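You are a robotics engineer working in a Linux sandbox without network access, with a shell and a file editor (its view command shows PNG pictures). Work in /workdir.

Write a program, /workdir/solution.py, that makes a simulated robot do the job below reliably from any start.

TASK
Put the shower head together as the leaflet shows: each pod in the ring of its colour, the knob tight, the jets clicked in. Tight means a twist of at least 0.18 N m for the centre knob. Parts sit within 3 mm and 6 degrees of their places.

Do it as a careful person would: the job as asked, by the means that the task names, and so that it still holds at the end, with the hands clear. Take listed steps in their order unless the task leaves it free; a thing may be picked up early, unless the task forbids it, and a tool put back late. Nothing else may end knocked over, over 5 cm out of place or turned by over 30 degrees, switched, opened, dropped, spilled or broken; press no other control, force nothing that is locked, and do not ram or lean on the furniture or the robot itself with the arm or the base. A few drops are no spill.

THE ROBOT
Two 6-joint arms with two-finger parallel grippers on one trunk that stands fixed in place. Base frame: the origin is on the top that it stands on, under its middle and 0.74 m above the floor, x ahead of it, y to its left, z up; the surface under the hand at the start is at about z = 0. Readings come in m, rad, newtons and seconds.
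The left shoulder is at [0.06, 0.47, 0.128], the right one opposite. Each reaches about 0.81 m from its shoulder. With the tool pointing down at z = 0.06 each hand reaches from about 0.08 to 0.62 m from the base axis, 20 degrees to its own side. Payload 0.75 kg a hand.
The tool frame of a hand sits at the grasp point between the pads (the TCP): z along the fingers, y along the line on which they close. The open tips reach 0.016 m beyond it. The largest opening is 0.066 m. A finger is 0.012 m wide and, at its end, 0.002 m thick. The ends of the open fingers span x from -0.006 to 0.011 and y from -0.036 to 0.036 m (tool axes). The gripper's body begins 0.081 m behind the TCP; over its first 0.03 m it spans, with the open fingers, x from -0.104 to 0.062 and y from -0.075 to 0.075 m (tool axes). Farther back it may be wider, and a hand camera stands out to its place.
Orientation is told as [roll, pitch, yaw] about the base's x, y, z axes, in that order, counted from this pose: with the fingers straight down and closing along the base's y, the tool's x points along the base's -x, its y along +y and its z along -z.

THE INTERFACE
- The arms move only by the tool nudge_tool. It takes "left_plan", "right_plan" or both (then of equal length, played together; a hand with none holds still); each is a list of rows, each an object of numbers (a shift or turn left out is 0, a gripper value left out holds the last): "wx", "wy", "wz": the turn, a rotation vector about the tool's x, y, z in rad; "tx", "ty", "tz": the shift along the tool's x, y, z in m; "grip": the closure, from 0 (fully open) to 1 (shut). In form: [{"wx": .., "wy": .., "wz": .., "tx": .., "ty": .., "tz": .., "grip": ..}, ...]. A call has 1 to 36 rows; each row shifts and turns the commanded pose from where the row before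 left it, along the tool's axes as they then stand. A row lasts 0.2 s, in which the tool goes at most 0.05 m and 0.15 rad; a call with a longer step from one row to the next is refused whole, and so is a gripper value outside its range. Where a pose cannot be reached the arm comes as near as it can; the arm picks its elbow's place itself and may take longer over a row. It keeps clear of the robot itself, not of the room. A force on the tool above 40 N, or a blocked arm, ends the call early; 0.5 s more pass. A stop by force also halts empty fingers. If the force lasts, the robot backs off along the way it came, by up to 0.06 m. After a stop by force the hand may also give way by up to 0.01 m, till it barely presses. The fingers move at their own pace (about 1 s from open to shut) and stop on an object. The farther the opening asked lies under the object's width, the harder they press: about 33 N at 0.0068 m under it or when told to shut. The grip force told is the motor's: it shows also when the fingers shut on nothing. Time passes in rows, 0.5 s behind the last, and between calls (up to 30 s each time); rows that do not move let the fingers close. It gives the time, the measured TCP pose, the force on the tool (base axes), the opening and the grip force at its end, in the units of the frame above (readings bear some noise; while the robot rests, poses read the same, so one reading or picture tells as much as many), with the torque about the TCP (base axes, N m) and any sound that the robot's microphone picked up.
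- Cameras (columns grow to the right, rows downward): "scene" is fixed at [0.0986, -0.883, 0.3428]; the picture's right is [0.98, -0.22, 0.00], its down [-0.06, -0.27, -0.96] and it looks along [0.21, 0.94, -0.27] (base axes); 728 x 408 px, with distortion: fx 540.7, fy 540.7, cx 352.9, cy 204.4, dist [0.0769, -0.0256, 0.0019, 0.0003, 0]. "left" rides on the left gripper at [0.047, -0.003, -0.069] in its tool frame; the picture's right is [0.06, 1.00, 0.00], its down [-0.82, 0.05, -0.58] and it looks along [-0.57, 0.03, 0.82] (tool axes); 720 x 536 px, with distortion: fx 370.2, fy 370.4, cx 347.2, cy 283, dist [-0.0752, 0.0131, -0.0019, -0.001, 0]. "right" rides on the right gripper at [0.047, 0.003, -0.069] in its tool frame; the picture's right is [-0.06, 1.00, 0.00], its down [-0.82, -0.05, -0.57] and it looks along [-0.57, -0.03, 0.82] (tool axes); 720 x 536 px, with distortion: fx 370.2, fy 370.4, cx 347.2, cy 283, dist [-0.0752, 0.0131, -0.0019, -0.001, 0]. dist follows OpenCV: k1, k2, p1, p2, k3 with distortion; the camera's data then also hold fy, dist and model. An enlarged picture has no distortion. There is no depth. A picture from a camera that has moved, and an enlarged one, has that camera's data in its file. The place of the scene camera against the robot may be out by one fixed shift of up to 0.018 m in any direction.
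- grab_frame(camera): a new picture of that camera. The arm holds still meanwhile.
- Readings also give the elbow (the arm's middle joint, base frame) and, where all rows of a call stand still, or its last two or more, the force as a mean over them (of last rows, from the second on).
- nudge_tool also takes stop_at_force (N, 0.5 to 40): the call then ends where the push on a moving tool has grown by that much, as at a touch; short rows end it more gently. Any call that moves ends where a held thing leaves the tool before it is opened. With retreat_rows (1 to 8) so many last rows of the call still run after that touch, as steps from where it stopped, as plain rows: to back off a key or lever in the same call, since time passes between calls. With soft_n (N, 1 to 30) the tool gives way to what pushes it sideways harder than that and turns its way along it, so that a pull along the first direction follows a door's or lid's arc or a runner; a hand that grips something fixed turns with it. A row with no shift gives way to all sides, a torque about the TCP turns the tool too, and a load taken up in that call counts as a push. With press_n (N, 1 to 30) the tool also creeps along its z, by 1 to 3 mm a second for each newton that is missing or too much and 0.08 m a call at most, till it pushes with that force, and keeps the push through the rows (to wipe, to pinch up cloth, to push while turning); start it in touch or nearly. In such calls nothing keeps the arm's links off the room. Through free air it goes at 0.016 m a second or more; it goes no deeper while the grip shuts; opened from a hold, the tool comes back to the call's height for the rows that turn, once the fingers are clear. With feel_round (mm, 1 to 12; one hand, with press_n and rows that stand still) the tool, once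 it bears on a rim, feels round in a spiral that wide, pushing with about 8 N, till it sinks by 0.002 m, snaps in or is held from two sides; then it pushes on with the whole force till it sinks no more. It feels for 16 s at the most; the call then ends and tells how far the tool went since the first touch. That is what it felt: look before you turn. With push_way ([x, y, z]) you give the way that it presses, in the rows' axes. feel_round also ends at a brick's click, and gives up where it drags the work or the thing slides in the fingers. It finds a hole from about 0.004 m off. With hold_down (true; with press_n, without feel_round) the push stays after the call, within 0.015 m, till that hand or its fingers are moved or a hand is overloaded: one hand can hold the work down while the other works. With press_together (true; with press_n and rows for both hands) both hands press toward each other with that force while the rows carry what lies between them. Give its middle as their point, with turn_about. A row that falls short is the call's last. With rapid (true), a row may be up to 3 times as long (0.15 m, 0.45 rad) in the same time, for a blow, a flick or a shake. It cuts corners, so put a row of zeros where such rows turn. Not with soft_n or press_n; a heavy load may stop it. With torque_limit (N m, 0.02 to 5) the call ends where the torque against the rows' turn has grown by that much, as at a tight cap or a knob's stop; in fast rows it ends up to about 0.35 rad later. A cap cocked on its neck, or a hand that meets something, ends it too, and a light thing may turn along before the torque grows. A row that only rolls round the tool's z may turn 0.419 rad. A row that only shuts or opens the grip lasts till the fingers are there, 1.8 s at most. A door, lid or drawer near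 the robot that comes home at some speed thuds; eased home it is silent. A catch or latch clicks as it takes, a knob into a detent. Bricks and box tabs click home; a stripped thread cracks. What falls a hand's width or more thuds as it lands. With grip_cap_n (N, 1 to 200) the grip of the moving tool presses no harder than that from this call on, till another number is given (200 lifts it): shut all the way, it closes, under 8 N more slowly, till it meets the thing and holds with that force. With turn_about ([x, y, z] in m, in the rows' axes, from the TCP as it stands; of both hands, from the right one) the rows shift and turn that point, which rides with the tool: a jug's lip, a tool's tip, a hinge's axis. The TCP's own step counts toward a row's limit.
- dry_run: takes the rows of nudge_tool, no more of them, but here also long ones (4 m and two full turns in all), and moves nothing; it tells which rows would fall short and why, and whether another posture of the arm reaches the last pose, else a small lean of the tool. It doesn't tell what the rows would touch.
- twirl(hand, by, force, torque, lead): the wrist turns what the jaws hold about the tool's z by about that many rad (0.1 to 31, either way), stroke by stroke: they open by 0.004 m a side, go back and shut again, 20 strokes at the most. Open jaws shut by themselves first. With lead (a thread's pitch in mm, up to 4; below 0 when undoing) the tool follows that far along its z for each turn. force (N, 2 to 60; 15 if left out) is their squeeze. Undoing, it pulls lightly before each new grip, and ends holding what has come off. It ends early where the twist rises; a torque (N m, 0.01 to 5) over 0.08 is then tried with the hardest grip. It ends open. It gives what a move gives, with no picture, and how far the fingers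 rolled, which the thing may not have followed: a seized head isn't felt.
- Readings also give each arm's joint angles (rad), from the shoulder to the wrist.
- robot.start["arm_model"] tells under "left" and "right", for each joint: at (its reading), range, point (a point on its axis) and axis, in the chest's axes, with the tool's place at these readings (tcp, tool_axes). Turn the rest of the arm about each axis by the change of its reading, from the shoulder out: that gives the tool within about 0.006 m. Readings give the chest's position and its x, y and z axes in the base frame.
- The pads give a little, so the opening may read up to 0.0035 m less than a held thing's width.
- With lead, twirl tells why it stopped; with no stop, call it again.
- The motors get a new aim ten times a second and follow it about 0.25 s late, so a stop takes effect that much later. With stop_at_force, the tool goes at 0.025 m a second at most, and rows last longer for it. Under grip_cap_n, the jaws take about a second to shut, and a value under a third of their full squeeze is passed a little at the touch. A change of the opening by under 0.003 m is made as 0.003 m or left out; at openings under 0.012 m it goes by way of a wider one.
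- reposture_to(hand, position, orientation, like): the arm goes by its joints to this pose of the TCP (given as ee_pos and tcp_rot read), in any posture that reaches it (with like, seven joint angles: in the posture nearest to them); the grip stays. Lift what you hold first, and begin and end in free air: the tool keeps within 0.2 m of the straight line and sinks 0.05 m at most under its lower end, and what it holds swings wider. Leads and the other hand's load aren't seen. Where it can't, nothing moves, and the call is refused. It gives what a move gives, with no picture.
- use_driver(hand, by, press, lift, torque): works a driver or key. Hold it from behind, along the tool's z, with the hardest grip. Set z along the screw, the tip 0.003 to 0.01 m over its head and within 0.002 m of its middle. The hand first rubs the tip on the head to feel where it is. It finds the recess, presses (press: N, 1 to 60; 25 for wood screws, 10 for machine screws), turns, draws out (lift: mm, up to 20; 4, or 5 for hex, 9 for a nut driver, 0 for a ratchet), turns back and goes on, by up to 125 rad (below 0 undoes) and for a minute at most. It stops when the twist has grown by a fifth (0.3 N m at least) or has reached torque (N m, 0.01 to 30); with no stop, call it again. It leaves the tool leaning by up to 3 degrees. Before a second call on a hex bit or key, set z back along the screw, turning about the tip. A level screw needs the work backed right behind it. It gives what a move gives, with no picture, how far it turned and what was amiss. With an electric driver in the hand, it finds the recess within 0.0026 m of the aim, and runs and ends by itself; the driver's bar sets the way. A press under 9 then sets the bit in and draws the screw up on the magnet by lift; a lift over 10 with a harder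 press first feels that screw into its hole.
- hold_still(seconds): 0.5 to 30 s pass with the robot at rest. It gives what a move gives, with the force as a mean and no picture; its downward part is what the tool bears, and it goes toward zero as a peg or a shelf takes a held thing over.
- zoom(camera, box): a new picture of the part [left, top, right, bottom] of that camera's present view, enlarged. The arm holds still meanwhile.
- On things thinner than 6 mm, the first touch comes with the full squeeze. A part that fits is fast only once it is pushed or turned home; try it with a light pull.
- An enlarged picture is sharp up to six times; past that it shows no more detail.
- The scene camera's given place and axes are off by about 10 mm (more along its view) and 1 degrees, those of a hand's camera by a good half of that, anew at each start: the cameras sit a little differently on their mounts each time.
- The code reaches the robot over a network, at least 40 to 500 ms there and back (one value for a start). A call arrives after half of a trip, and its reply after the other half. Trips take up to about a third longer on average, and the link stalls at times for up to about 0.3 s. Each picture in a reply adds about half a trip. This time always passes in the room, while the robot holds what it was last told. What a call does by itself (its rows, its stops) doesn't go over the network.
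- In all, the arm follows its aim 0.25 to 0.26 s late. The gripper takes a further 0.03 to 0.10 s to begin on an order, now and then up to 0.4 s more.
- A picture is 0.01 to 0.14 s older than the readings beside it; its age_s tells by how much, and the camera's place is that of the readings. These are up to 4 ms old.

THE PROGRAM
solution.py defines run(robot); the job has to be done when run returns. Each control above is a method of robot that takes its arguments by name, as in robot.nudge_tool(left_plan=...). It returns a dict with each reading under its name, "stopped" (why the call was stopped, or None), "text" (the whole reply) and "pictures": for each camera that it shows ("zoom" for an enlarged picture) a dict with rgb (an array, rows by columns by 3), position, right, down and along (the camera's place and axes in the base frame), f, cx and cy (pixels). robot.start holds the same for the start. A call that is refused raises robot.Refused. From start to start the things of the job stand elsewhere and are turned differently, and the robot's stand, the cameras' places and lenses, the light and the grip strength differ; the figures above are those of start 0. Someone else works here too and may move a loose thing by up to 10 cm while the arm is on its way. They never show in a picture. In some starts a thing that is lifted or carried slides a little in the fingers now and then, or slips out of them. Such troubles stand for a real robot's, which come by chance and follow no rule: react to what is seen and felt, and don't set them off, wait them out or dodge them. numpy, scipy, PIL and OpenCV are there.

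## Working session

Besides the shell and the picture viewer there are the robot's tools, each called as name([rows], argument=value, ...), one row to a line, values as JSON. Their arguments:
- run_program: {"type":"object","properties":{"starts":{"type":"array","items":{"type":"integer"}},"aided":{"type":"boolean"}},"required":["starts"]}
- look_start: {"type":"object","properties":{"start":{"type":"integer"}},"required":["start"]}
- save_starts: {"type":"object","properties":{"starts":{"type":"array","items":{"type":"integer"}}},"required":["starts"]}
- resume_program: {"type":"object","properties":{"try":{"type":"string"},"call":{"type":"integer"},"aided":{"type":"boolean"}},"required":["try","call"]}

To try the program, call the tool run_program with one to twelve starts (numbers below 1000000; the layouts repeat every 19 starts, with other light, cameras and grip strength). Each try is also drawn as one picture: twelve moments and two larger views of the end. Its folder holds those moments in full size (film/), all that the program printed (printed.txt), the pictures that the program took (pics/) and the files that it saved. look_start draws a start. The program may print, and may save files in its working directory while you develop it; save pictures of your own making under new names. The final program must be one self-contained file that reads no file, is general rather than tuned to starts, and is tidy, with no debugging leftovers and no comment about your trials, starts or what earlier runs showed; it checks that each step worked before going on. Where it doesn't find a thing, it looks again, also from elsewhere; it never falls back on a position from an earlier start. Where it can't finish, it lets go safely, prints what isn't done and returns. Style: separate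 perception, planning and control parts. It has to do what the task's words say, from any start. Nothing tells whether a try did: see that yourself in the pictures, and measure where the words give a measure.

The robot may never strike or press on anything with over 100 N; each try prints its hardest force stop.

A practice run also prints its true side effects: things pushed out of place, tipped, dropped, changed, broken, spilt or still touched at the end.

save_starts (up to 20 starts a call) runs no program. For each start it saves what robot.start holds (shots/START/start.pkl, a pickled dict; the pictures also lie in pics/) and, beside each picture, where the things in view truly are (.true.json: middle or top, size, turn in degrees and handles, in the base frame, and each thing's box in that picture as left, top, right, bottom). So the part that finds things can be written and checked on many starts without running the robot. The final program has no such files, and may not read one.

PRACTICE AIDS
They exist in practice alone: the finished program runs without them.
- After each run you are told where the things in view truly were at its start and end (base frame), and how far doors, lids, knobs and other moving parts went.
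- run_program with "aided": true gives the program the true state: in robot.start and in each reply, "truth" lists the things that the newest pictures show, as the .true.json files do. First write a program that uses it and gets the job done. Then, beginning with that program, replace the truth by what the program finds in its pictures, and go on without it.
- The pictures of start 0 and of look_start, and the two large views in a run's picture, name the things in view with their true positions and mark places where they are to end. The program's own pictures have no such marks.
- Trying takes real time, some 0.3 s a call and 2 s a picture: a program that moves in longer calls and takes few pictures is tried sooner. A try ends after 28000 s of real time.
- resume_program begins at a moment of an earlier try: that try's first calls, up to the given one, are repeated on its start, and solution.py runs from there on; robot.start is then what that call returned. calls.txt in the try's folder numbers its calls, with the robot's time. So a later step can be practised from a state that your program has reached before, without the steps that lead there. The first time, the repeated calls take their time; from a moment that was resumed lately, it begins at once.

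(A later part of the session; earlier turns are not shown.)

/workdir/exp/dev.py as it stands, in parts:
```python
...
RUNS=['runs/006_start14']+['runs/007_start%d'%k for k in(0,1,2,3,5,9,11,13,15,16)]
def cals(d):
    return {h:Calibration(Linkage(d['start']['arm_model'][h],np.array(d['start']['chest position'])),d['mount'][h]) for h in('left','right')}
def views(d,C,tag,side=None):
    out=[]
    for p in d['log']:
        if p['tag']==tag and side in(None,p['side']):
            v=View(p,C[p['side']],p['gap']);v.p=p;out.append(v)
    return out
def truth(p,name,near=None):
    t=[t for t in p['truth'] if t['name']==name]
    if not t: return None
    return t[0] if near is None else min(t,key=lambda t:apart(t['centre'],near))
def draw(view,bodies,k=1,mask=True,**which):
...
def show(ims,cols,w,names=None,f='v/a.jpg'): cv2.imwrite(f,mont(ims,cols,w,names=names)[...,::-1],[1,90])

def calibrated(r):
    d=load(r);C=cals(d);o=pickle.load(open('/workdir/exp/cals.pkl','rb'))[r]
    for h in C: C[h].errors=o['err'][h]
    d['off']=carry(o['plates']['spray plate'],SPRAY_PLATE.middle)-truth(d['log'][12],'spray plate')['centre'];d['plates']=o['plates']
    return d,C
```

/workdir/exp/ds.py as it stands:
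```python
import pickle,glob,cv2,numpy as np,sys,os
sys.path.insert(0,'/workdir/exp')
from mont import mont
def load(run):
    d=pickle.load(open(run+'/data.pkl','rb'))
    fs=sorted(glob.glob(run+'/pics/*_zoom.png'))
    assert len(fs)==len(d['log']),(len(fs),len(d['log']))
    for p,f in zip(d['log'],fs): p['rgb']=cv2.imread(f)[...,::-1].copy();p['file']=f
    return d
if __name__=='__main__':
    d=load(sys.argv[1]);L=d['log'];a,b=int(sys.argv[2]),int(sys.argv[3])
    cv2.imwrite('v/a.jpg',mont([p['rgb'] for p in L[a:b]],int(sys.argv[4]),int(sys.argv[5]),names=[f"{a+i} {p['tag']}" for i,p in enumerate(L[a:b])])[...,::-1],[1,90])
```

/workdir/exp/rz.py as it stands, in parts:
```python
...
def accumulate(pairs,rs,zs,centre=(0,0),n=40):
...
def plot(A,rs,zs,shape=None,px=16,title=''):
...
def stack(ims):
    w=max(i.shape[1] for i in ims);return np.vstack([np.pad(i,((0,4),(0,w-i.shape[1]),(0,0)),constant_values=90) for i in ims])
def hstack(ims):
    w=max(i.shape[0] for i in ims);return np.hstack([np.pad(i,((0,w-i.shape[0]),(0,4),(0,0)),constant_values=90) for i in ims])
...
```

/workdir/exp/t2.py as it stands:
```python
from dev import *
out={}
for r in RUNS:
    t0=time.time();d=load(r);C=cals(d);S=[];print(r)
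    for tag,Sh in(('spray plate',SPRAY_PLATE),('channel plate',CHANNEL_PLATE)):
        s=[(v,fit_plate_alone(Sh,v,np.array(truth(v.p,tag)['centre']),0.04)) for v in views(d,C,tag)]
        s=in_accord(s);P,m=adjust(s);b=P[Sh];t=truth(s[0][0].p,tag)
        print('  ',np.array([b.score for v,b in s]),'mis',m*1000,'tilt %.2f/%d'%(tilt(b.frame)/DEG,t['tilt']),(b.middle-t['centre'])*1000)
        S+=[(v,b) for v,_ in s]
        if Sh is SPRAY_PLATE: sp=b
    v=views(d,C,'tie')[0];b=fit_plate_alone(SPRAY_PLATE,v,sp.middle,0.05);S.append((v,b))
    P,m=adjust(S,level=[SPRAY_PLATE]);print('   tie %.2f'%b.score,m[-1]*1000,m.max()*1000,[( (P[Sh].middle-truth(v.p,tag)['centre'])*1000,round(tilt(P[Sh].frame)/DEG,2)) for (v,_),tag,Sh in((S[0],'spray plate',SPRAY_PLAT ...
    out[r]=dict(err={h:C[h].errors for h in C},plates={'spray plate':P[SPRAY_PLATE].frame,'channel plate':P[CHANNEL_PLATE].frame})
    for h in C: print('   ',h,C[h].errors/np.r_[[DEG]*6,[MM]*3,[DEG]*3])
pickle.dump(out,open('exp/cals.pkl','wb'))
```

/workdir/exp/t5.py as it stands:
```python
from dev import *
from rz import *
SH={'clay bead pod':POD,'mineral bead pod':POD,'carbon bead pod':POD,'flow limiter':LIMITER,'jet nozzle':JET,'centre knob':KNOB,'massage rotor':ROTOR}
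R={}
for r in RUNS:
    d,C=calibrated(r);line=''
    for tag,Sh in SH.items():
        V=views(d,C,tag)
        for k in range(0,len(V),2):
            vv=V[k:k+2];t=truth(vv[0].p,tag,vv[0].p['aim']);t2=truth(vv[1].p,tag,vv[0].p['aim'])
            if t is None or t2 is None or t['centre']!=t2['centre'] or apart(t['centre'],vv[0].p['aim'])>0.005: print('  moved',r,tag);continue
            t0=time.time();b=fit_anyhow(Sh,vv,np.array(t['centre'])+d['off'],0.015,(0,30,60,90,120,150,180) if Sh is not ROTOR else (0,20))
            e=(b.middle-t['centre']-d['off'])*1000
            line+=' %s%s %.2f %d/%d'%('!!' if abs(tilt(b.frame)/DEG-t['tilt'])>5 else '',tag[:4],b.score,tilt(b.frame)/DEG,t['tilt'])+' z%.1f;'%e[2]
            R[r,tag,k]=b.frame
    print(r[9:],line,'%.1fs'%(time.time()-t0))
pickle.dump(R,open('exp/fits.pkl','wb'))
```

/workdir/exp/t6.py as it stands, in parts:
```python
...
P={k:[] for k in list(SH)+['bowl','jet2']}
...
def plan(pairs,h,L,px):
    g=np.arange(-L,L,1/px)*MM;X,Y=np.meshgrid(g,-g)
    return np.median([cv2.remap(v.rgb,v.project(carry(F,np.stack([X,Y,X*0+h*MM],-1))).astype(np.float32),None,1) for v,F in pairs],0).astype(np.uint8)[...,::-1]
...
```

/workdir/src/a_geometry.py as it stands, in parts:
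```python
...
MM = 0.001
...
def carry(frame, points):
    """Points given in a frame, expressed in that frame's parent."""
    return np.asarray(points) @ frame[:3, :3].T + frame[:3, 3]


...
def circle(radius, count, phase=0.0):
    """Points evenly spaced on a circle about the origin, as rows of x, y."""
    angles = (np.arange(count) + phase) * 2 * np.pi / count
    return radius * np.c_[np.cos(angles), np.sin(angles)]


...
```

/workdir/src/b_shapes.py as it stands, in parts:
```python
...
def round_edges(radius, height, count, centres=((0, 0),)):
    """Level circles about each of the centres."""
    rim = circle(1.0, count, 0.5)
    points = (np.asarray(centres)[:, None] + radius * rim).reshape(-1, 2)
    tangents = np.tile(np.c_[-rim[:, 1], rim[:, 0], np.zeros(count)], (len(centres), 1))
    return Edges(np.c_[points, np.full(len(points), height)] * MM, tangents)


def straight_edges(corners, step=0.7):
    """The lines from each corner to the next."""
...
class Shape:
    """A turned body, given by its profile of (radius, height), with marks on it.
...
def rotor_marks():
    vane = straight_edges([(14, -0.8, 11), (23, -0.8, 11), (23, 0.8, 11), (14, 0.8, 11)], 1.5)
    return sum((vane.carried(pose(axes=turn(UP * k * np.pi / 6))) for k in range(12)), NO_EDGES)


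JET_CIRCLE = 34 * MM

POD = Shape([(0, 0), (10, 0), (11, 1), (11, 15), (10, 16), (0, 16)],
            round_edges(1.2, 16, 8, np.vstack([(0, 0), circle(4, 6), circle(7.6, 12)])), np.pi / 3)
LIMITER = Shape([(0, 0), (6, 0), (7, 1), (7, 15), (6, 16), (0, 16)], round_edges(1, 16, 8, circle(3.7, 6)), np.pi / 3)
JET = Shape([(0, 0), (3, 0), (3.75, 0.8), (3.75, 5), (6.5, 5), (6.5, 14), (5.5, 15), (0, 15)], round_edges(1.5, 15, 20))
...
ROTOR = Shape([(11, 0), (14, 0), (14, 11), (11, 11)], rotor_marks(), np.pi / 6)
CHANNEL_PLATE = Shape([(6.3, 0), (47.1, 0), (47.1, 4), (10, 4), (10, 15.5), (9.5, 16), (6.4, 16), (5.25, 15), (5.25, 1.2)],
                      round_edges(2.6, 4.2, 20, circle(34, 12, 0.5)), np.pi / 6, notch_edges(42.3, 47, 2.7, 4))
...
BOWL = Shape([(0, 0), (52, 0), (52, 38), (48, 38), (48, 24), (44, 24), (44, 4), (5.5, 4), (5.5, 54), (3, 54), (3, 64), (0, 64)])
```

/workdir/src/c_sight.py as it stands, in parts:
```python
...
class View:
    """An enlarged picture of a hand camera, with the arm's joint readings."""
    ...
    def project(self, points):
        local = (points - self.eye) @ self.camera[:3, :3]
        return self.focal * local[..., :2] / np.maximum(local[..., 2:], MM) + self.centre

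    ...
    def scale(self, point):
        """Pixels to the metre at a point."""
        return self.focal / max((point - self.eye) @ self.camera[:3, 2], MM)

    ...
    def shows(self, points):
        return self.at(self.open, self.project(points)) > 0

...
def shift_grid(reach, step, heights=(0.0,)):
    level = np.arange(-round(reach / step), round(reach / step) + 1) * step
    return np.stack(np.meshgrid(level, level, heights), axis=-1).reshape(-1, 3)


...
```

View /workdir/v/a.jpg

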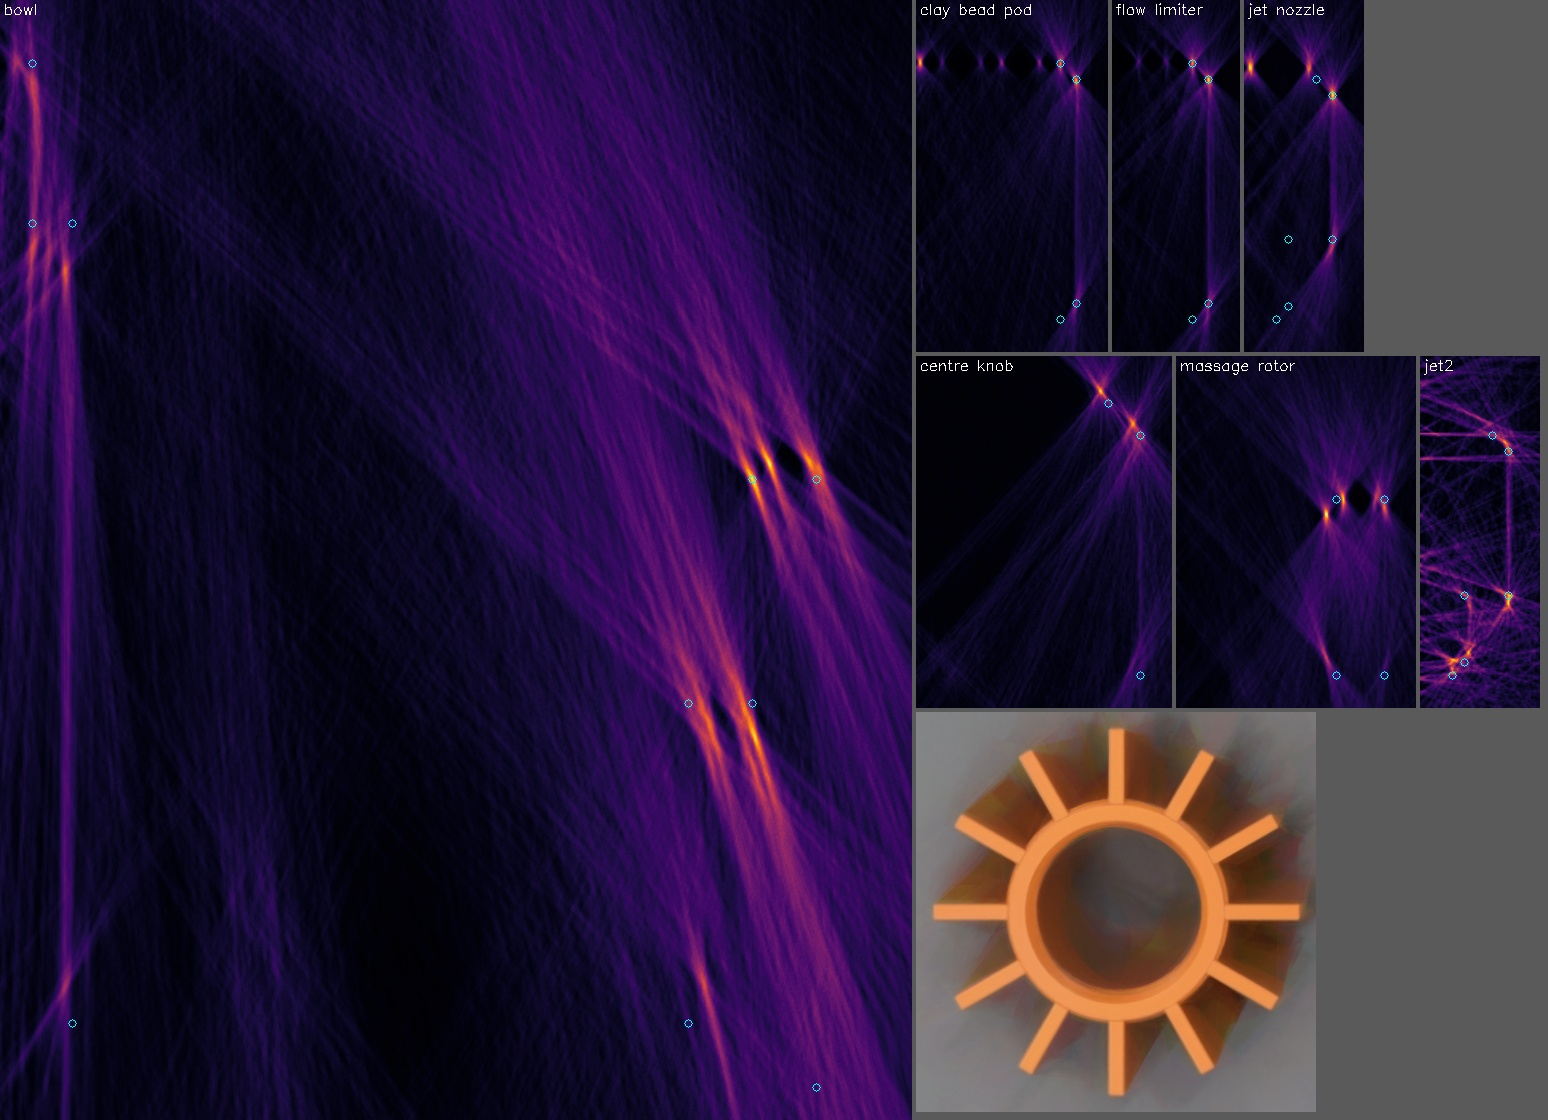

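```bash
cd /workdir && python3 - <<'EOF'
import re
s=open('src/b_shapes.py').read()
a=s.index("JET = ");b=s.index("CHANNEL_PLATE =")
s=s[:a]+'''JET = Shape([(0, 0), (3, 0), (4, 1), (4, 4), (6.5, 4), (6.5, 13.5), (5, 15), (0, 15)], round_edges(1.3, 15.2, 20))
KNOB = Shape([(0, 0), (14.5, 0), (14.5, 15), (12.5, 17), (0, 17)])
ROTOR = Shape([(11.4, 0), (14, 0), (14, 10.5), (13.5, 11), (11.4, 11), (10.3, 10), (10.3, 1)], rotor_marks(), np.pi / 6,
              unseen=[(14, 0), (14, 10.5)])
'''+s[b:]
s=s.replace("[(14, -0.8, 11), (23, -0.8, 11), (23, 0.8, 11), (14, 0.8, 11)]","[(14, -1, 11), (23, -1, 11), (23, 1, 11), (14, 1, 11)]")
s=s[:s.index("BOWL =")]+'''BOWL = Shape([(0, 0), (52, 0), (52, 38.5), (51.5, 39), (49, 39), (48, 38), (48, 22), (45, 22), (45, 6), (5, 6), (5, 51), (4, 52), (3, 52), (3, 63), (2, 64), (0, 64)],
             unseen=[(52, 0), (51.5, 39), (4, 52), (3, 52)])
'''
open('src/b_shapes.py','w').write(s)
EOF
python3 exp/t5.py | grep '!!'; cat >> exp/t6.py <<'EOF'
PL=plan(P['bowl'],11,56,8);cv2.imwrite('v/plan.png',PL)
ims=[]
for c in((27,0),(0,27),(-27,0),(0,-27),(28,0),(0,-28),(-28,0)):
    rs=np.arange(5,16,.1);zs=np.arange(3,16,.1);ims.append(plot(accumulate(P['bowl'],rs,zs,c,n=24),rs,zs,title=str(c)))
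rs=np.arange(1,8,.05);zs=np.arange(46,68,.05);S=plot(accumulate(P['bowl'],rs,zs,n=24),rs,zs,BOWL,title='post',px=20)
rs=np.arange(42,55,.1);zs=np.arange(-2,42,.1);B=plot(accumulate(P['bowl'],rs,zs,n=24),rs,zs,BOWL,title='wall')
cv2.imwrite('v/a.jpg',stack([hstack([PL,S,B]),hstack(ims)]))
EOF
python3 exp/t6.py
```

```text
start9  clay 0.79 0/0 z0.0; mine 0.65 35/35 z-0.4; carb 0.88 0/0 z-0.4; flow 0.79 0/0 z-0.0; jet  0.86 0/0 z0.0; jet  0.76 89/90 z0.3; !!jet  0.64 6/0 z0.0; jet  0.92 0/0 z0.2; cent 0.75 0/0 z-0.4; mass 0.86 0/0 z-0.5; 0.4s
start11  clay 0.86 0/0 z-0.8; mine 0.63 3/0 z-2.4; carb 0.77 1/0 z-1.8; flow 0.89 0/0 z-0.9; jet  0.77 2/0 z-2.9; jet  0.75 1/0 z-2.9; jet  0.80 1/0 z0.4; jet  0.90 0/0 z-1.1; !!cent 0.51 145/39 z-3.8; mass 0.81 0/0 z-0.2; 0.4s
bowl [ 1.61 -0.13  0.86] 0.6618764
bowl [-0.26  0.02 -0.04] 0.69448286
bowl [0.05 0.04 0.32] 0.62363505
bowl [-0.77  0.21  0.99] 0.66048783
clay bead pod (1.20,16.10):0.57 (11.00,14.90):0.51 (10.00,16.00):0.44 (10.90,0.90):0.24
flow limiter (7.00,15.00):0.52 (6.00,16.00):0.41 (7.00,1.00):0.29
jet nozzle (1.30,15.10):0.44 (6.50,13.40):0.42 (5.00,15.00):0.31 (6.40,3.80):0.25
centre knob (12.50,17.00):0.49 (14.50,15.00):0.47
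massage rotor (10.30,10.00):0.61 (11.40,11.00):0.55 (14.00,10.50):0.38 (13.50,11.20):0.34 (10.30,1.20):0.31
jet2 (6.50,4.00):0.46 (3.00,0.00):0.43 (4.00,1.00):0.35 (6.40,13.60):0.31 (5.00,15.00):0.29 (1.40,15.10):0.21 (4.10,3.80):0.20
bowl (48.20,21.60):0.47 (48.00,37.90):0.47 (48.10,22.00):0.47 (49.00,39.00):0.45 (45.20,22.90):0.37 (51.60,39.00):0.37 (48.00,20.10):0.32 (45.00,6.30):0.32 (48.90,19.40):0.29 (48.20,19.40):0.29 (48.40,18.70):0.29 (44.90,22.00):0.28 (47.70,21.00):0.28 (45.20,20.90):0.26 (5.10,51.10):0.26 (46.70,25.70):0.25
(27, 0) (12.20,12.50):0.20 (12.10,13.20):0.20 (12.20,14.10):0.19 (13.10,7.20):0.19 (12.20,14.70):0.18 (13.00,7.90):0.18 (11.80,11.30):0.18 (9.70,14.80):0.18 (12.20,15.50):0.17 (13.00,12.00):0.17 (13.10,11.50):0.17 (10.00,12.90):0.17 (11.60,14.50):0.17 (10.10,12.50):0.17 (11.60,15.10):0.17 (13.40,11.10):0.17
(0, 27) (12.00,13.50):0.23 (12.10,12.80):0.22 (11.80,14.30):0.21 (11.90,11.10):0.21 (12.70,13.90):0.21 (12.00,11.80):0.21 (12.30,14.40):0.21 (11.40,11.80):0.20 (11.40,14.60):0.20 (11.00,15.90):0.20 (12.90,13.20):0.20 (12.90,7.50):0.20 (11.10,11.20):0.20 (12.50,8.10):0.20 (11.20,15.50):0.20 (13.40,10.90):0.20
(-27, 0) (7.90,11.80):0.22 (9.00,11.50):0.22 (8.00,11.00):0.22 (9.00,10.90):0.21 (8.10,10.10):0.21 (8.60,9.60):0.20 (8.50,8.30):0.20 (9.60,9.10):0.20 (8.30,14.50):0.19 (6.40,12.50):0.19 (8.30,13.40):0.19 (6.30,11.50):0.19 (8.30,14.00):0.19 (9.00,8.60):0.19 (9.80,8.60):0.19 (8.50,10.10):0.19
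(0, -27) (12.20,12.10):0.24 (12.10,10.60):0.22 (11.40,13.20):0.22 (12.20,11.30):0.22 (13.40,6.20):0.21 (13.30,6.70):0.21 (13.40,10.40):0.20 (11.80,8.80):0.20 (12.20,9.80):0.20 (12.50,7.70):0.20 (12.10,8.40):0.20 (12.30,14.00):0.20 (13.60,9.00):0.20 (12.90,15.90):0.19 (13.30,9.90):0.19 (13.50,9.50):0.19
(28, 0) (10.50,11.20):0.21 (11.20,12.20):0.21 (10.30,9.10):0.21 (13.10,12.30):0.21 (12.60,6.10):0.21 (10.30,9.60):0.20 (12.70,10.70):0.20 (13.10,13.20):0.20 (12.20,7.30):0.20 (11.30,15.50):0.20 (12.70,10.00):0.20 (14.10,12.90):0.19 (13.90,13.30):0.19 (13.00,14.20):0.19 (13.70,14.60):0.19 (13.50,15.40):0.19
(0, -28) (12.20,10.70):0.27 (11.40,12.30):0.26 (13.30,13.20):0.25 (13.10,11.80):0.25 (12.70,8.70):0.23 (12.60,9.50):0.23 (12.70,6.00):0.23 (10.90,12.90):0.23 (13.00,10.30):0.23 (13.70,12.70):0.23 (12.90,5.10):0.22 (11.10,14.60):0.22 (14.10,12.10):0.22 (11.20,10.20):0.22 (12.30,6.70):0.21 (11.20,15.50):0.21
(-28, 0) (7.30,12.40):0.26 (9.00,11.40):0.25 (8.70,8.70):0.25 (9.00,11.00):0.25 (8.90,8.00):0.24 (7.00,13.70):0.24 (7.50,13.00):0.24 (7.00,13.10):0.24 (7.00,14.10):0.24 (7.00,14.70):0.24 (7.20,15.10):0.23 (9.10,7.20):0.23 (10.10,12.50):0.23 (8.30,6.70):0.23 (9.70,14.10):0.22 (7.60,13.80):0.22
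post (5.05,50.90):0.26 (5.10,51.15):0.26 (3.00,52.25):0.25 (3.00,52.45):0.25 (3.00,62.00):0.24 (5.15,50.15):0.24 (2.95,62.60):0.23 (3.15,61.25):0.23 (3.00,62.35):0.22 (2.00,64.00):0.21 (2.85,50.75):0.21 (3.00,51.35):0.20 (2.45,63.35):0.20 (3.40,58.45):0.19 (4.05,52.10):0.19 (3.25,60.10):0.19
wall (48.20,21.60):0.47 (48.00,37.80):0.45 (49.10,38.70):0.44 (48.30,37.00):0.41 (51.70,38.90):0.36 (47.50,23.50):0.35 (45.30,22.50):0.34 (45.20,22.90):0.33 (47.90,20.40):0.31 (45.50,21.80):0.31 (47.30,24.30):0.31 (45.00,6.30):0.29 (48.40,18.60):0.29 (52.40,37.60):0.28 (44.90,21.80):0.28 (47.30,22.60):0.28
```

View /workdir/v/a.jpg

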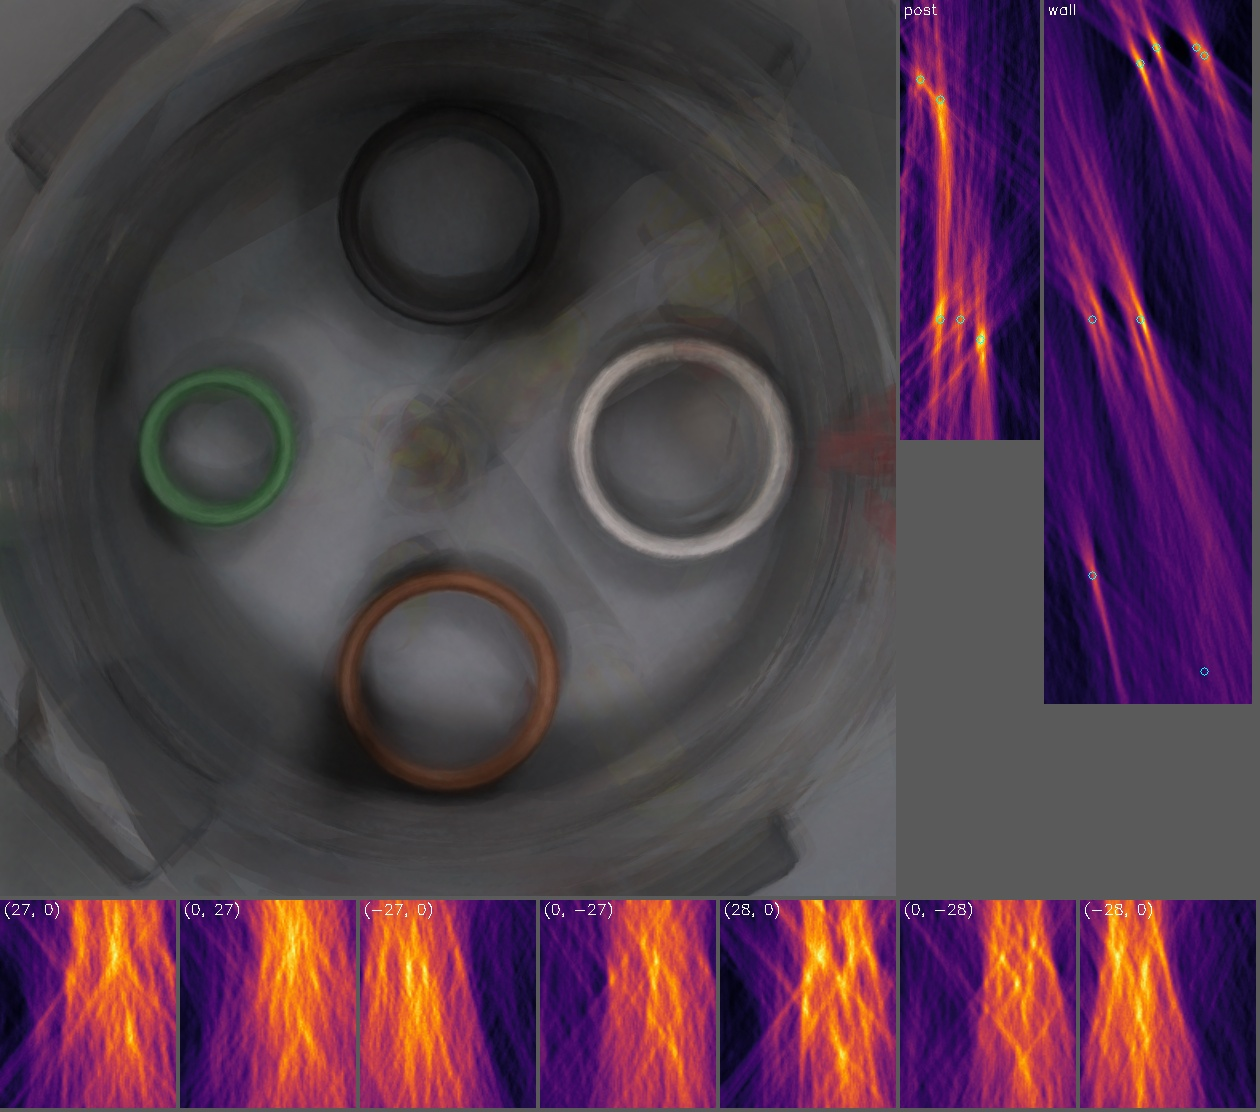

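```bash
cd /workdir && cat > exp/t7.py <<'EOF'
from dev import *
from rz import *
B=dict(pickle.load(open('exp/bowl.pkl','rb')));P=[]
for r in (RUNS[0],RUNS[1],RUNS[2],RUNS[7]):
    d,C=calibrated(r);P+=[(v,B[v.p['file']]) for v in views(d,C,'bowl')]
ims=[]
for c in((29,0),(0,29),(-29,0),(0,-29)):
    rs=np.arange(5,16,.1);zs=np.arange(3,16,.1);ims.append(plot(accumulate(P,rs,zs,c,n=24),rs,zs,title=str(c),px=20))
cr=[]
rib=NO_EDGES
for x in(43,48): rib+=straight_edges([(x,-2,22),(x,-2,40),(x,0,42),(x,2,40),(x,2,22)],1)
for y,z in((-2,40),(0,42),(2,40)): rib+=straight_edges([(43,y,z),(48,y,z)],1)
for v,F in P[:10]:
    c=v.project(carry(F,np.array([.046,0,.033])));k=360/(0.03*v.scale(F[:3,3]));M=np.array([[k,0,180-k*c[0]],[0,k,180-k*c[1]]])
    im=cv2.warpAffine(v.rgb,M,(360,360),flags=cv2.INTER_CUBIC);im=(255*(im/255)**.6).astype(np.uint8)
    for u in v.project(carry(F,rib.points)): cv2.circle(im,tuple(int(a) for a in M@np.r_[u,1]),1,(0,255,0),-1)
    cr.append(np.ascontiguousarray(im[::-1,::-1,::-1]))
cv2.imwrite('v/a.jpg',stack([hstack(ims),hstack(cr[:5]),hstack(cr[5:])]))
EOF
python3 exp/t7.py | cut -c1-170
```

```text
(29, 0) (11.30,11.40):0.40 (13.70,11.60):0.40 (11.20,7.60):0.34 (11.20,8.60):0.29 (11.20,9.70):0.28 (11.20,10.10):0.28 (13.80,8.40):0.23 (13.80,6.80):0.23 (14.00,7.30):0.
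(0, 29) (12.20,12.10):0.37 (11.50,10.90):0.37 (13.30,12.30):0.33 (13.70,11.50):0.32 (13.70,13.20):0.30 (11.60,10.10):0.29 (12.10,13.20):0.28 (11.70,6.30):0.28 (11.00,7.60
(-29, 0) (7.30,11.00):0.49 (8.20,11.60):0.38 (9.90,10.40):0.35 (9.40,11.90):0.35 (9.30,12.30):0.34 (9.90,11.30):0.33 (8.00,12.50):0.31 (7.70,13.80):0.26 (7.80,8.70):0.26 
(0, -29) (11.40,10.90):0.44 (13.80,11.30):0.38 (13.80,10.00):0.34 (12.10,12.00):0.30 (11.60,14.00):0.29 (11.20,7.50):0.28 (11.20,9.30):0.28 (11.70,14.70):0.28 (11.40,6.80
```

View /workdir/v/a.jpg

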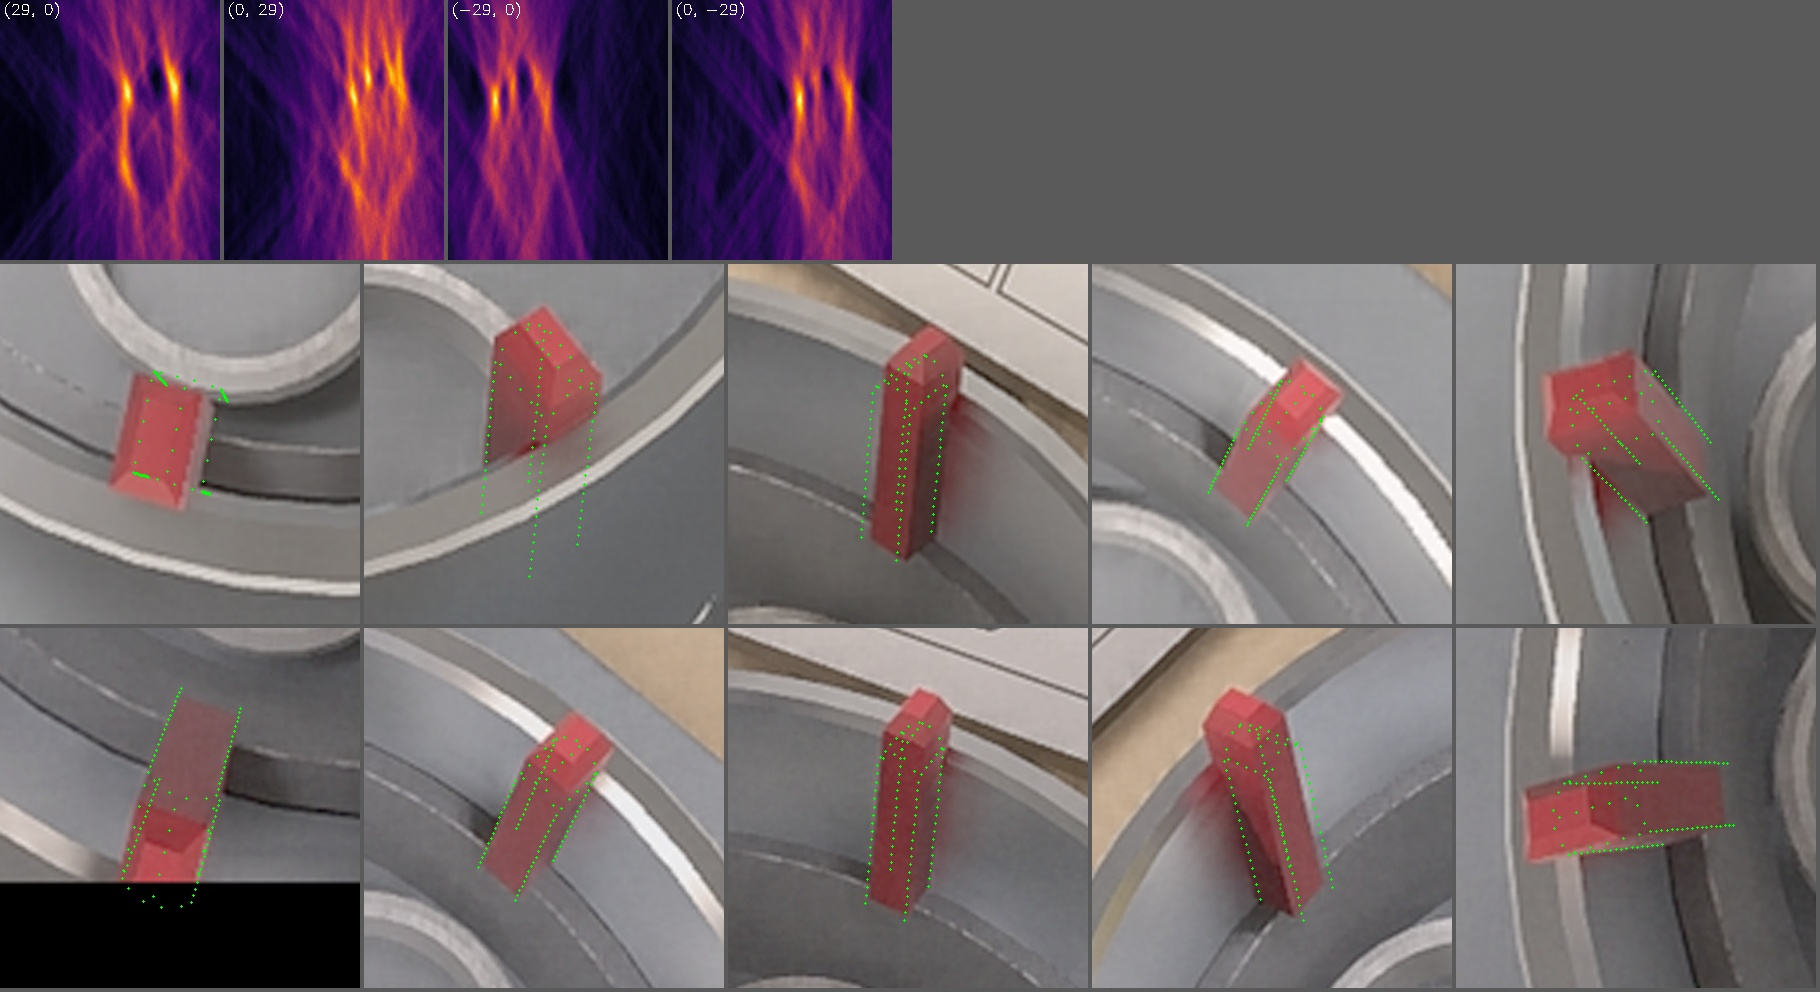

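```bash
cd /workdir && python3 - <<'EOF'
s=open('src/b_shapes.py').read()
s=s[:s.index("BOWL =")]+'''BOWL = Shape([(0, 0), (52, 0), (52, 38.5), (51.5, 39), (49, 39), (48, 38), (48, 22), (45, 22), (45, 6), (5, 6),
              (5, 51), (4, 52), (3, 52), (3, 63), (2, 64), (0, 64)],
             ring_marks(), 2 * np.pi, rib_edges(), unseen=[(52, 0), (51.5, 39), (4, 52), (3, 52)])
'''
s=s.replace('''JET_CIRCLE = 34 * MM
''','''def ring_marks():
    small, *large = np.roll(circle(RING_CIRCLE / MM, 4), 2, axis=0)
    return (round_edges(7.3, 11, 24, [small]) + round_edges(9.8, 11.3, 24, [small])
            + round_edges(11.35, 11, 32, large) + round_edges(13.8, 11.4, 32, large))


def rib_edges():
    return straight_edges([(43.3, -2, 22), (43.3, -2, 43), (43.3, 2, 43), (43.3, 2, 22)], 1.0)


RING_CIRCLE = 29 * MM
JET_CIRCLE = 34 * MM
''')
open('src/b_shapes.py','w').write(s)
EOF
cat > exp/t8.py <<'EOF'
from dev import *
R=pickle.load(open('exp/fits.pkl','rb'))
SH={'clay bead pod':POD,'mineral bead pod':POD,'carbon bead pod':POD,'flow limiter':LIMITER,'jet nozzle':JET,'centre knob':KNOB,'massage rotor':ROTOR}
O={};ims=[];vis={}
for r in RUNS:
    d,C=calibrated(r);S=views(d,C,'survey');yb=truth(d['log'][20],'shower head body')['centre'][1]
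    pts={k:[carry(R[r,k,j],Sh.middle+(np.array([.0125,0,.005]) if Sh is ROTOR else 0)) for j in range(0,8,2) if (r,k,j) in R] for k,Sh in SH.items()}
    pts['spray']=[carry(d['plates']['spray plate'],[.015,0,.004])];pts['channel']=[carry(d['plates']['channel plate'],[.022,0,.004])]
    pts['board']=[np.array([.31,yb+.06,.012]),np.array([.46,yb-.1,.012])];pts['table']=[np.array([.16,-.1,0]),np.array([.16,.1,0]),np.array([.4,-.48,0])]
    for k,PP in pts.items():
        for P in PP:
            n=0
            for v in S:
                if v.shows(P[None])[0]:
                    n+=1;c=np.median(v.at(v.rgb,v.project(P)+shift_grid(2,1)[:,:2]),0);O.setdefault(k,[]).append(np.r_[np.log(c+20)@View.TONES.T])
            vis.setdefault(k,[]).append(n)
    if len(ims)<24: ims+=[draw(S[k],[]) for k in(1,4,10)]
for k,o in O.items(): o=np.array(o);print('%-17s'%k,*[np.percentile(o[:,j],[3,20,50,80,97]) for j in range(3)],'views',min(vis[k]),np.mean(vis[k]).round(1))
show(ims[:20],5,384)
EOF
python3 exp/t8.py
```

```text
clay bead pod     [4.58 4.71 4.87 4.96 5.31] [0.33 0.41 0.44 0.49 0.53] [0.28 0.38 0.43 0.48 0.57] views 2 2.7
mineral bead pod  [5.25 5.41 5.49 5.57 5.62] [-0.    0.    0.03  0.05  0.07] [-0.02  0.    0.02  0.05  0.07] views 2 2.8
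carbon bead pod   [4.35 4.51 4.65 4.82 5.02] [-0.    0.03  0.06  0.08  0.11] [-0.05 -0.    0.04  0.05  0.07] views 1 2.5
flow limiter      [4.33 4.58 4.9  5.04 5.23] [-0.49 -0.45 -0.39 -0.34  0.1 ] [0.13 0.17 0.21 0.22 0.25] views 3 4.2
jet nozzle        [4.41 4.78 4.96 5.09 5.28] [-0.8  -0.73 -0.66 -0.55 -0.42] [-0.36 -0.3  -0.26 -0.21 -0.15] views 2 3.4
centre knob       [4.47 4.57 4.69 4.91 5.22] [-0.04  0.04  0.06  0.08  0.1 ] [-0.02  0.03  0.06  0.09  0.12] views 4 4.3
massage rotor     [4.54 4.96 5.08 5.17 5.26] [0.32 0.44 0.51 0.58 0.64] [0.4  0.55 0.72 0.87 0.96] views 3 4.9
spray             [5.06 5.31 5.44 5.54 5.62] [-0.02 -0.    0.06  0.07  0.09] [-0.02  0.    0.05  0.08  0.09] views 4 4.5
channel           [4.48 4.81 4.92 5.11 5.35] [-0.62 -0.59 -0.52 -0.39  0.03] [-0.69 -0.67 -0.6  -0.51 -0.06] views 3 4.6
board             [4.69 4.9  5.03 5.17 5.59] [-0.07 -0.01  0.01  0.03  0.06] [-0.08 -0.04  0.01  0.03  0.04] views 2 3.6
table             [5.1  5.17 5.24 5.36 5.55] [0.02 0.17 0.23 0.25 0.27] [0.24 0.28 0.34 0.37 0.4 ] views 1 1.9
```

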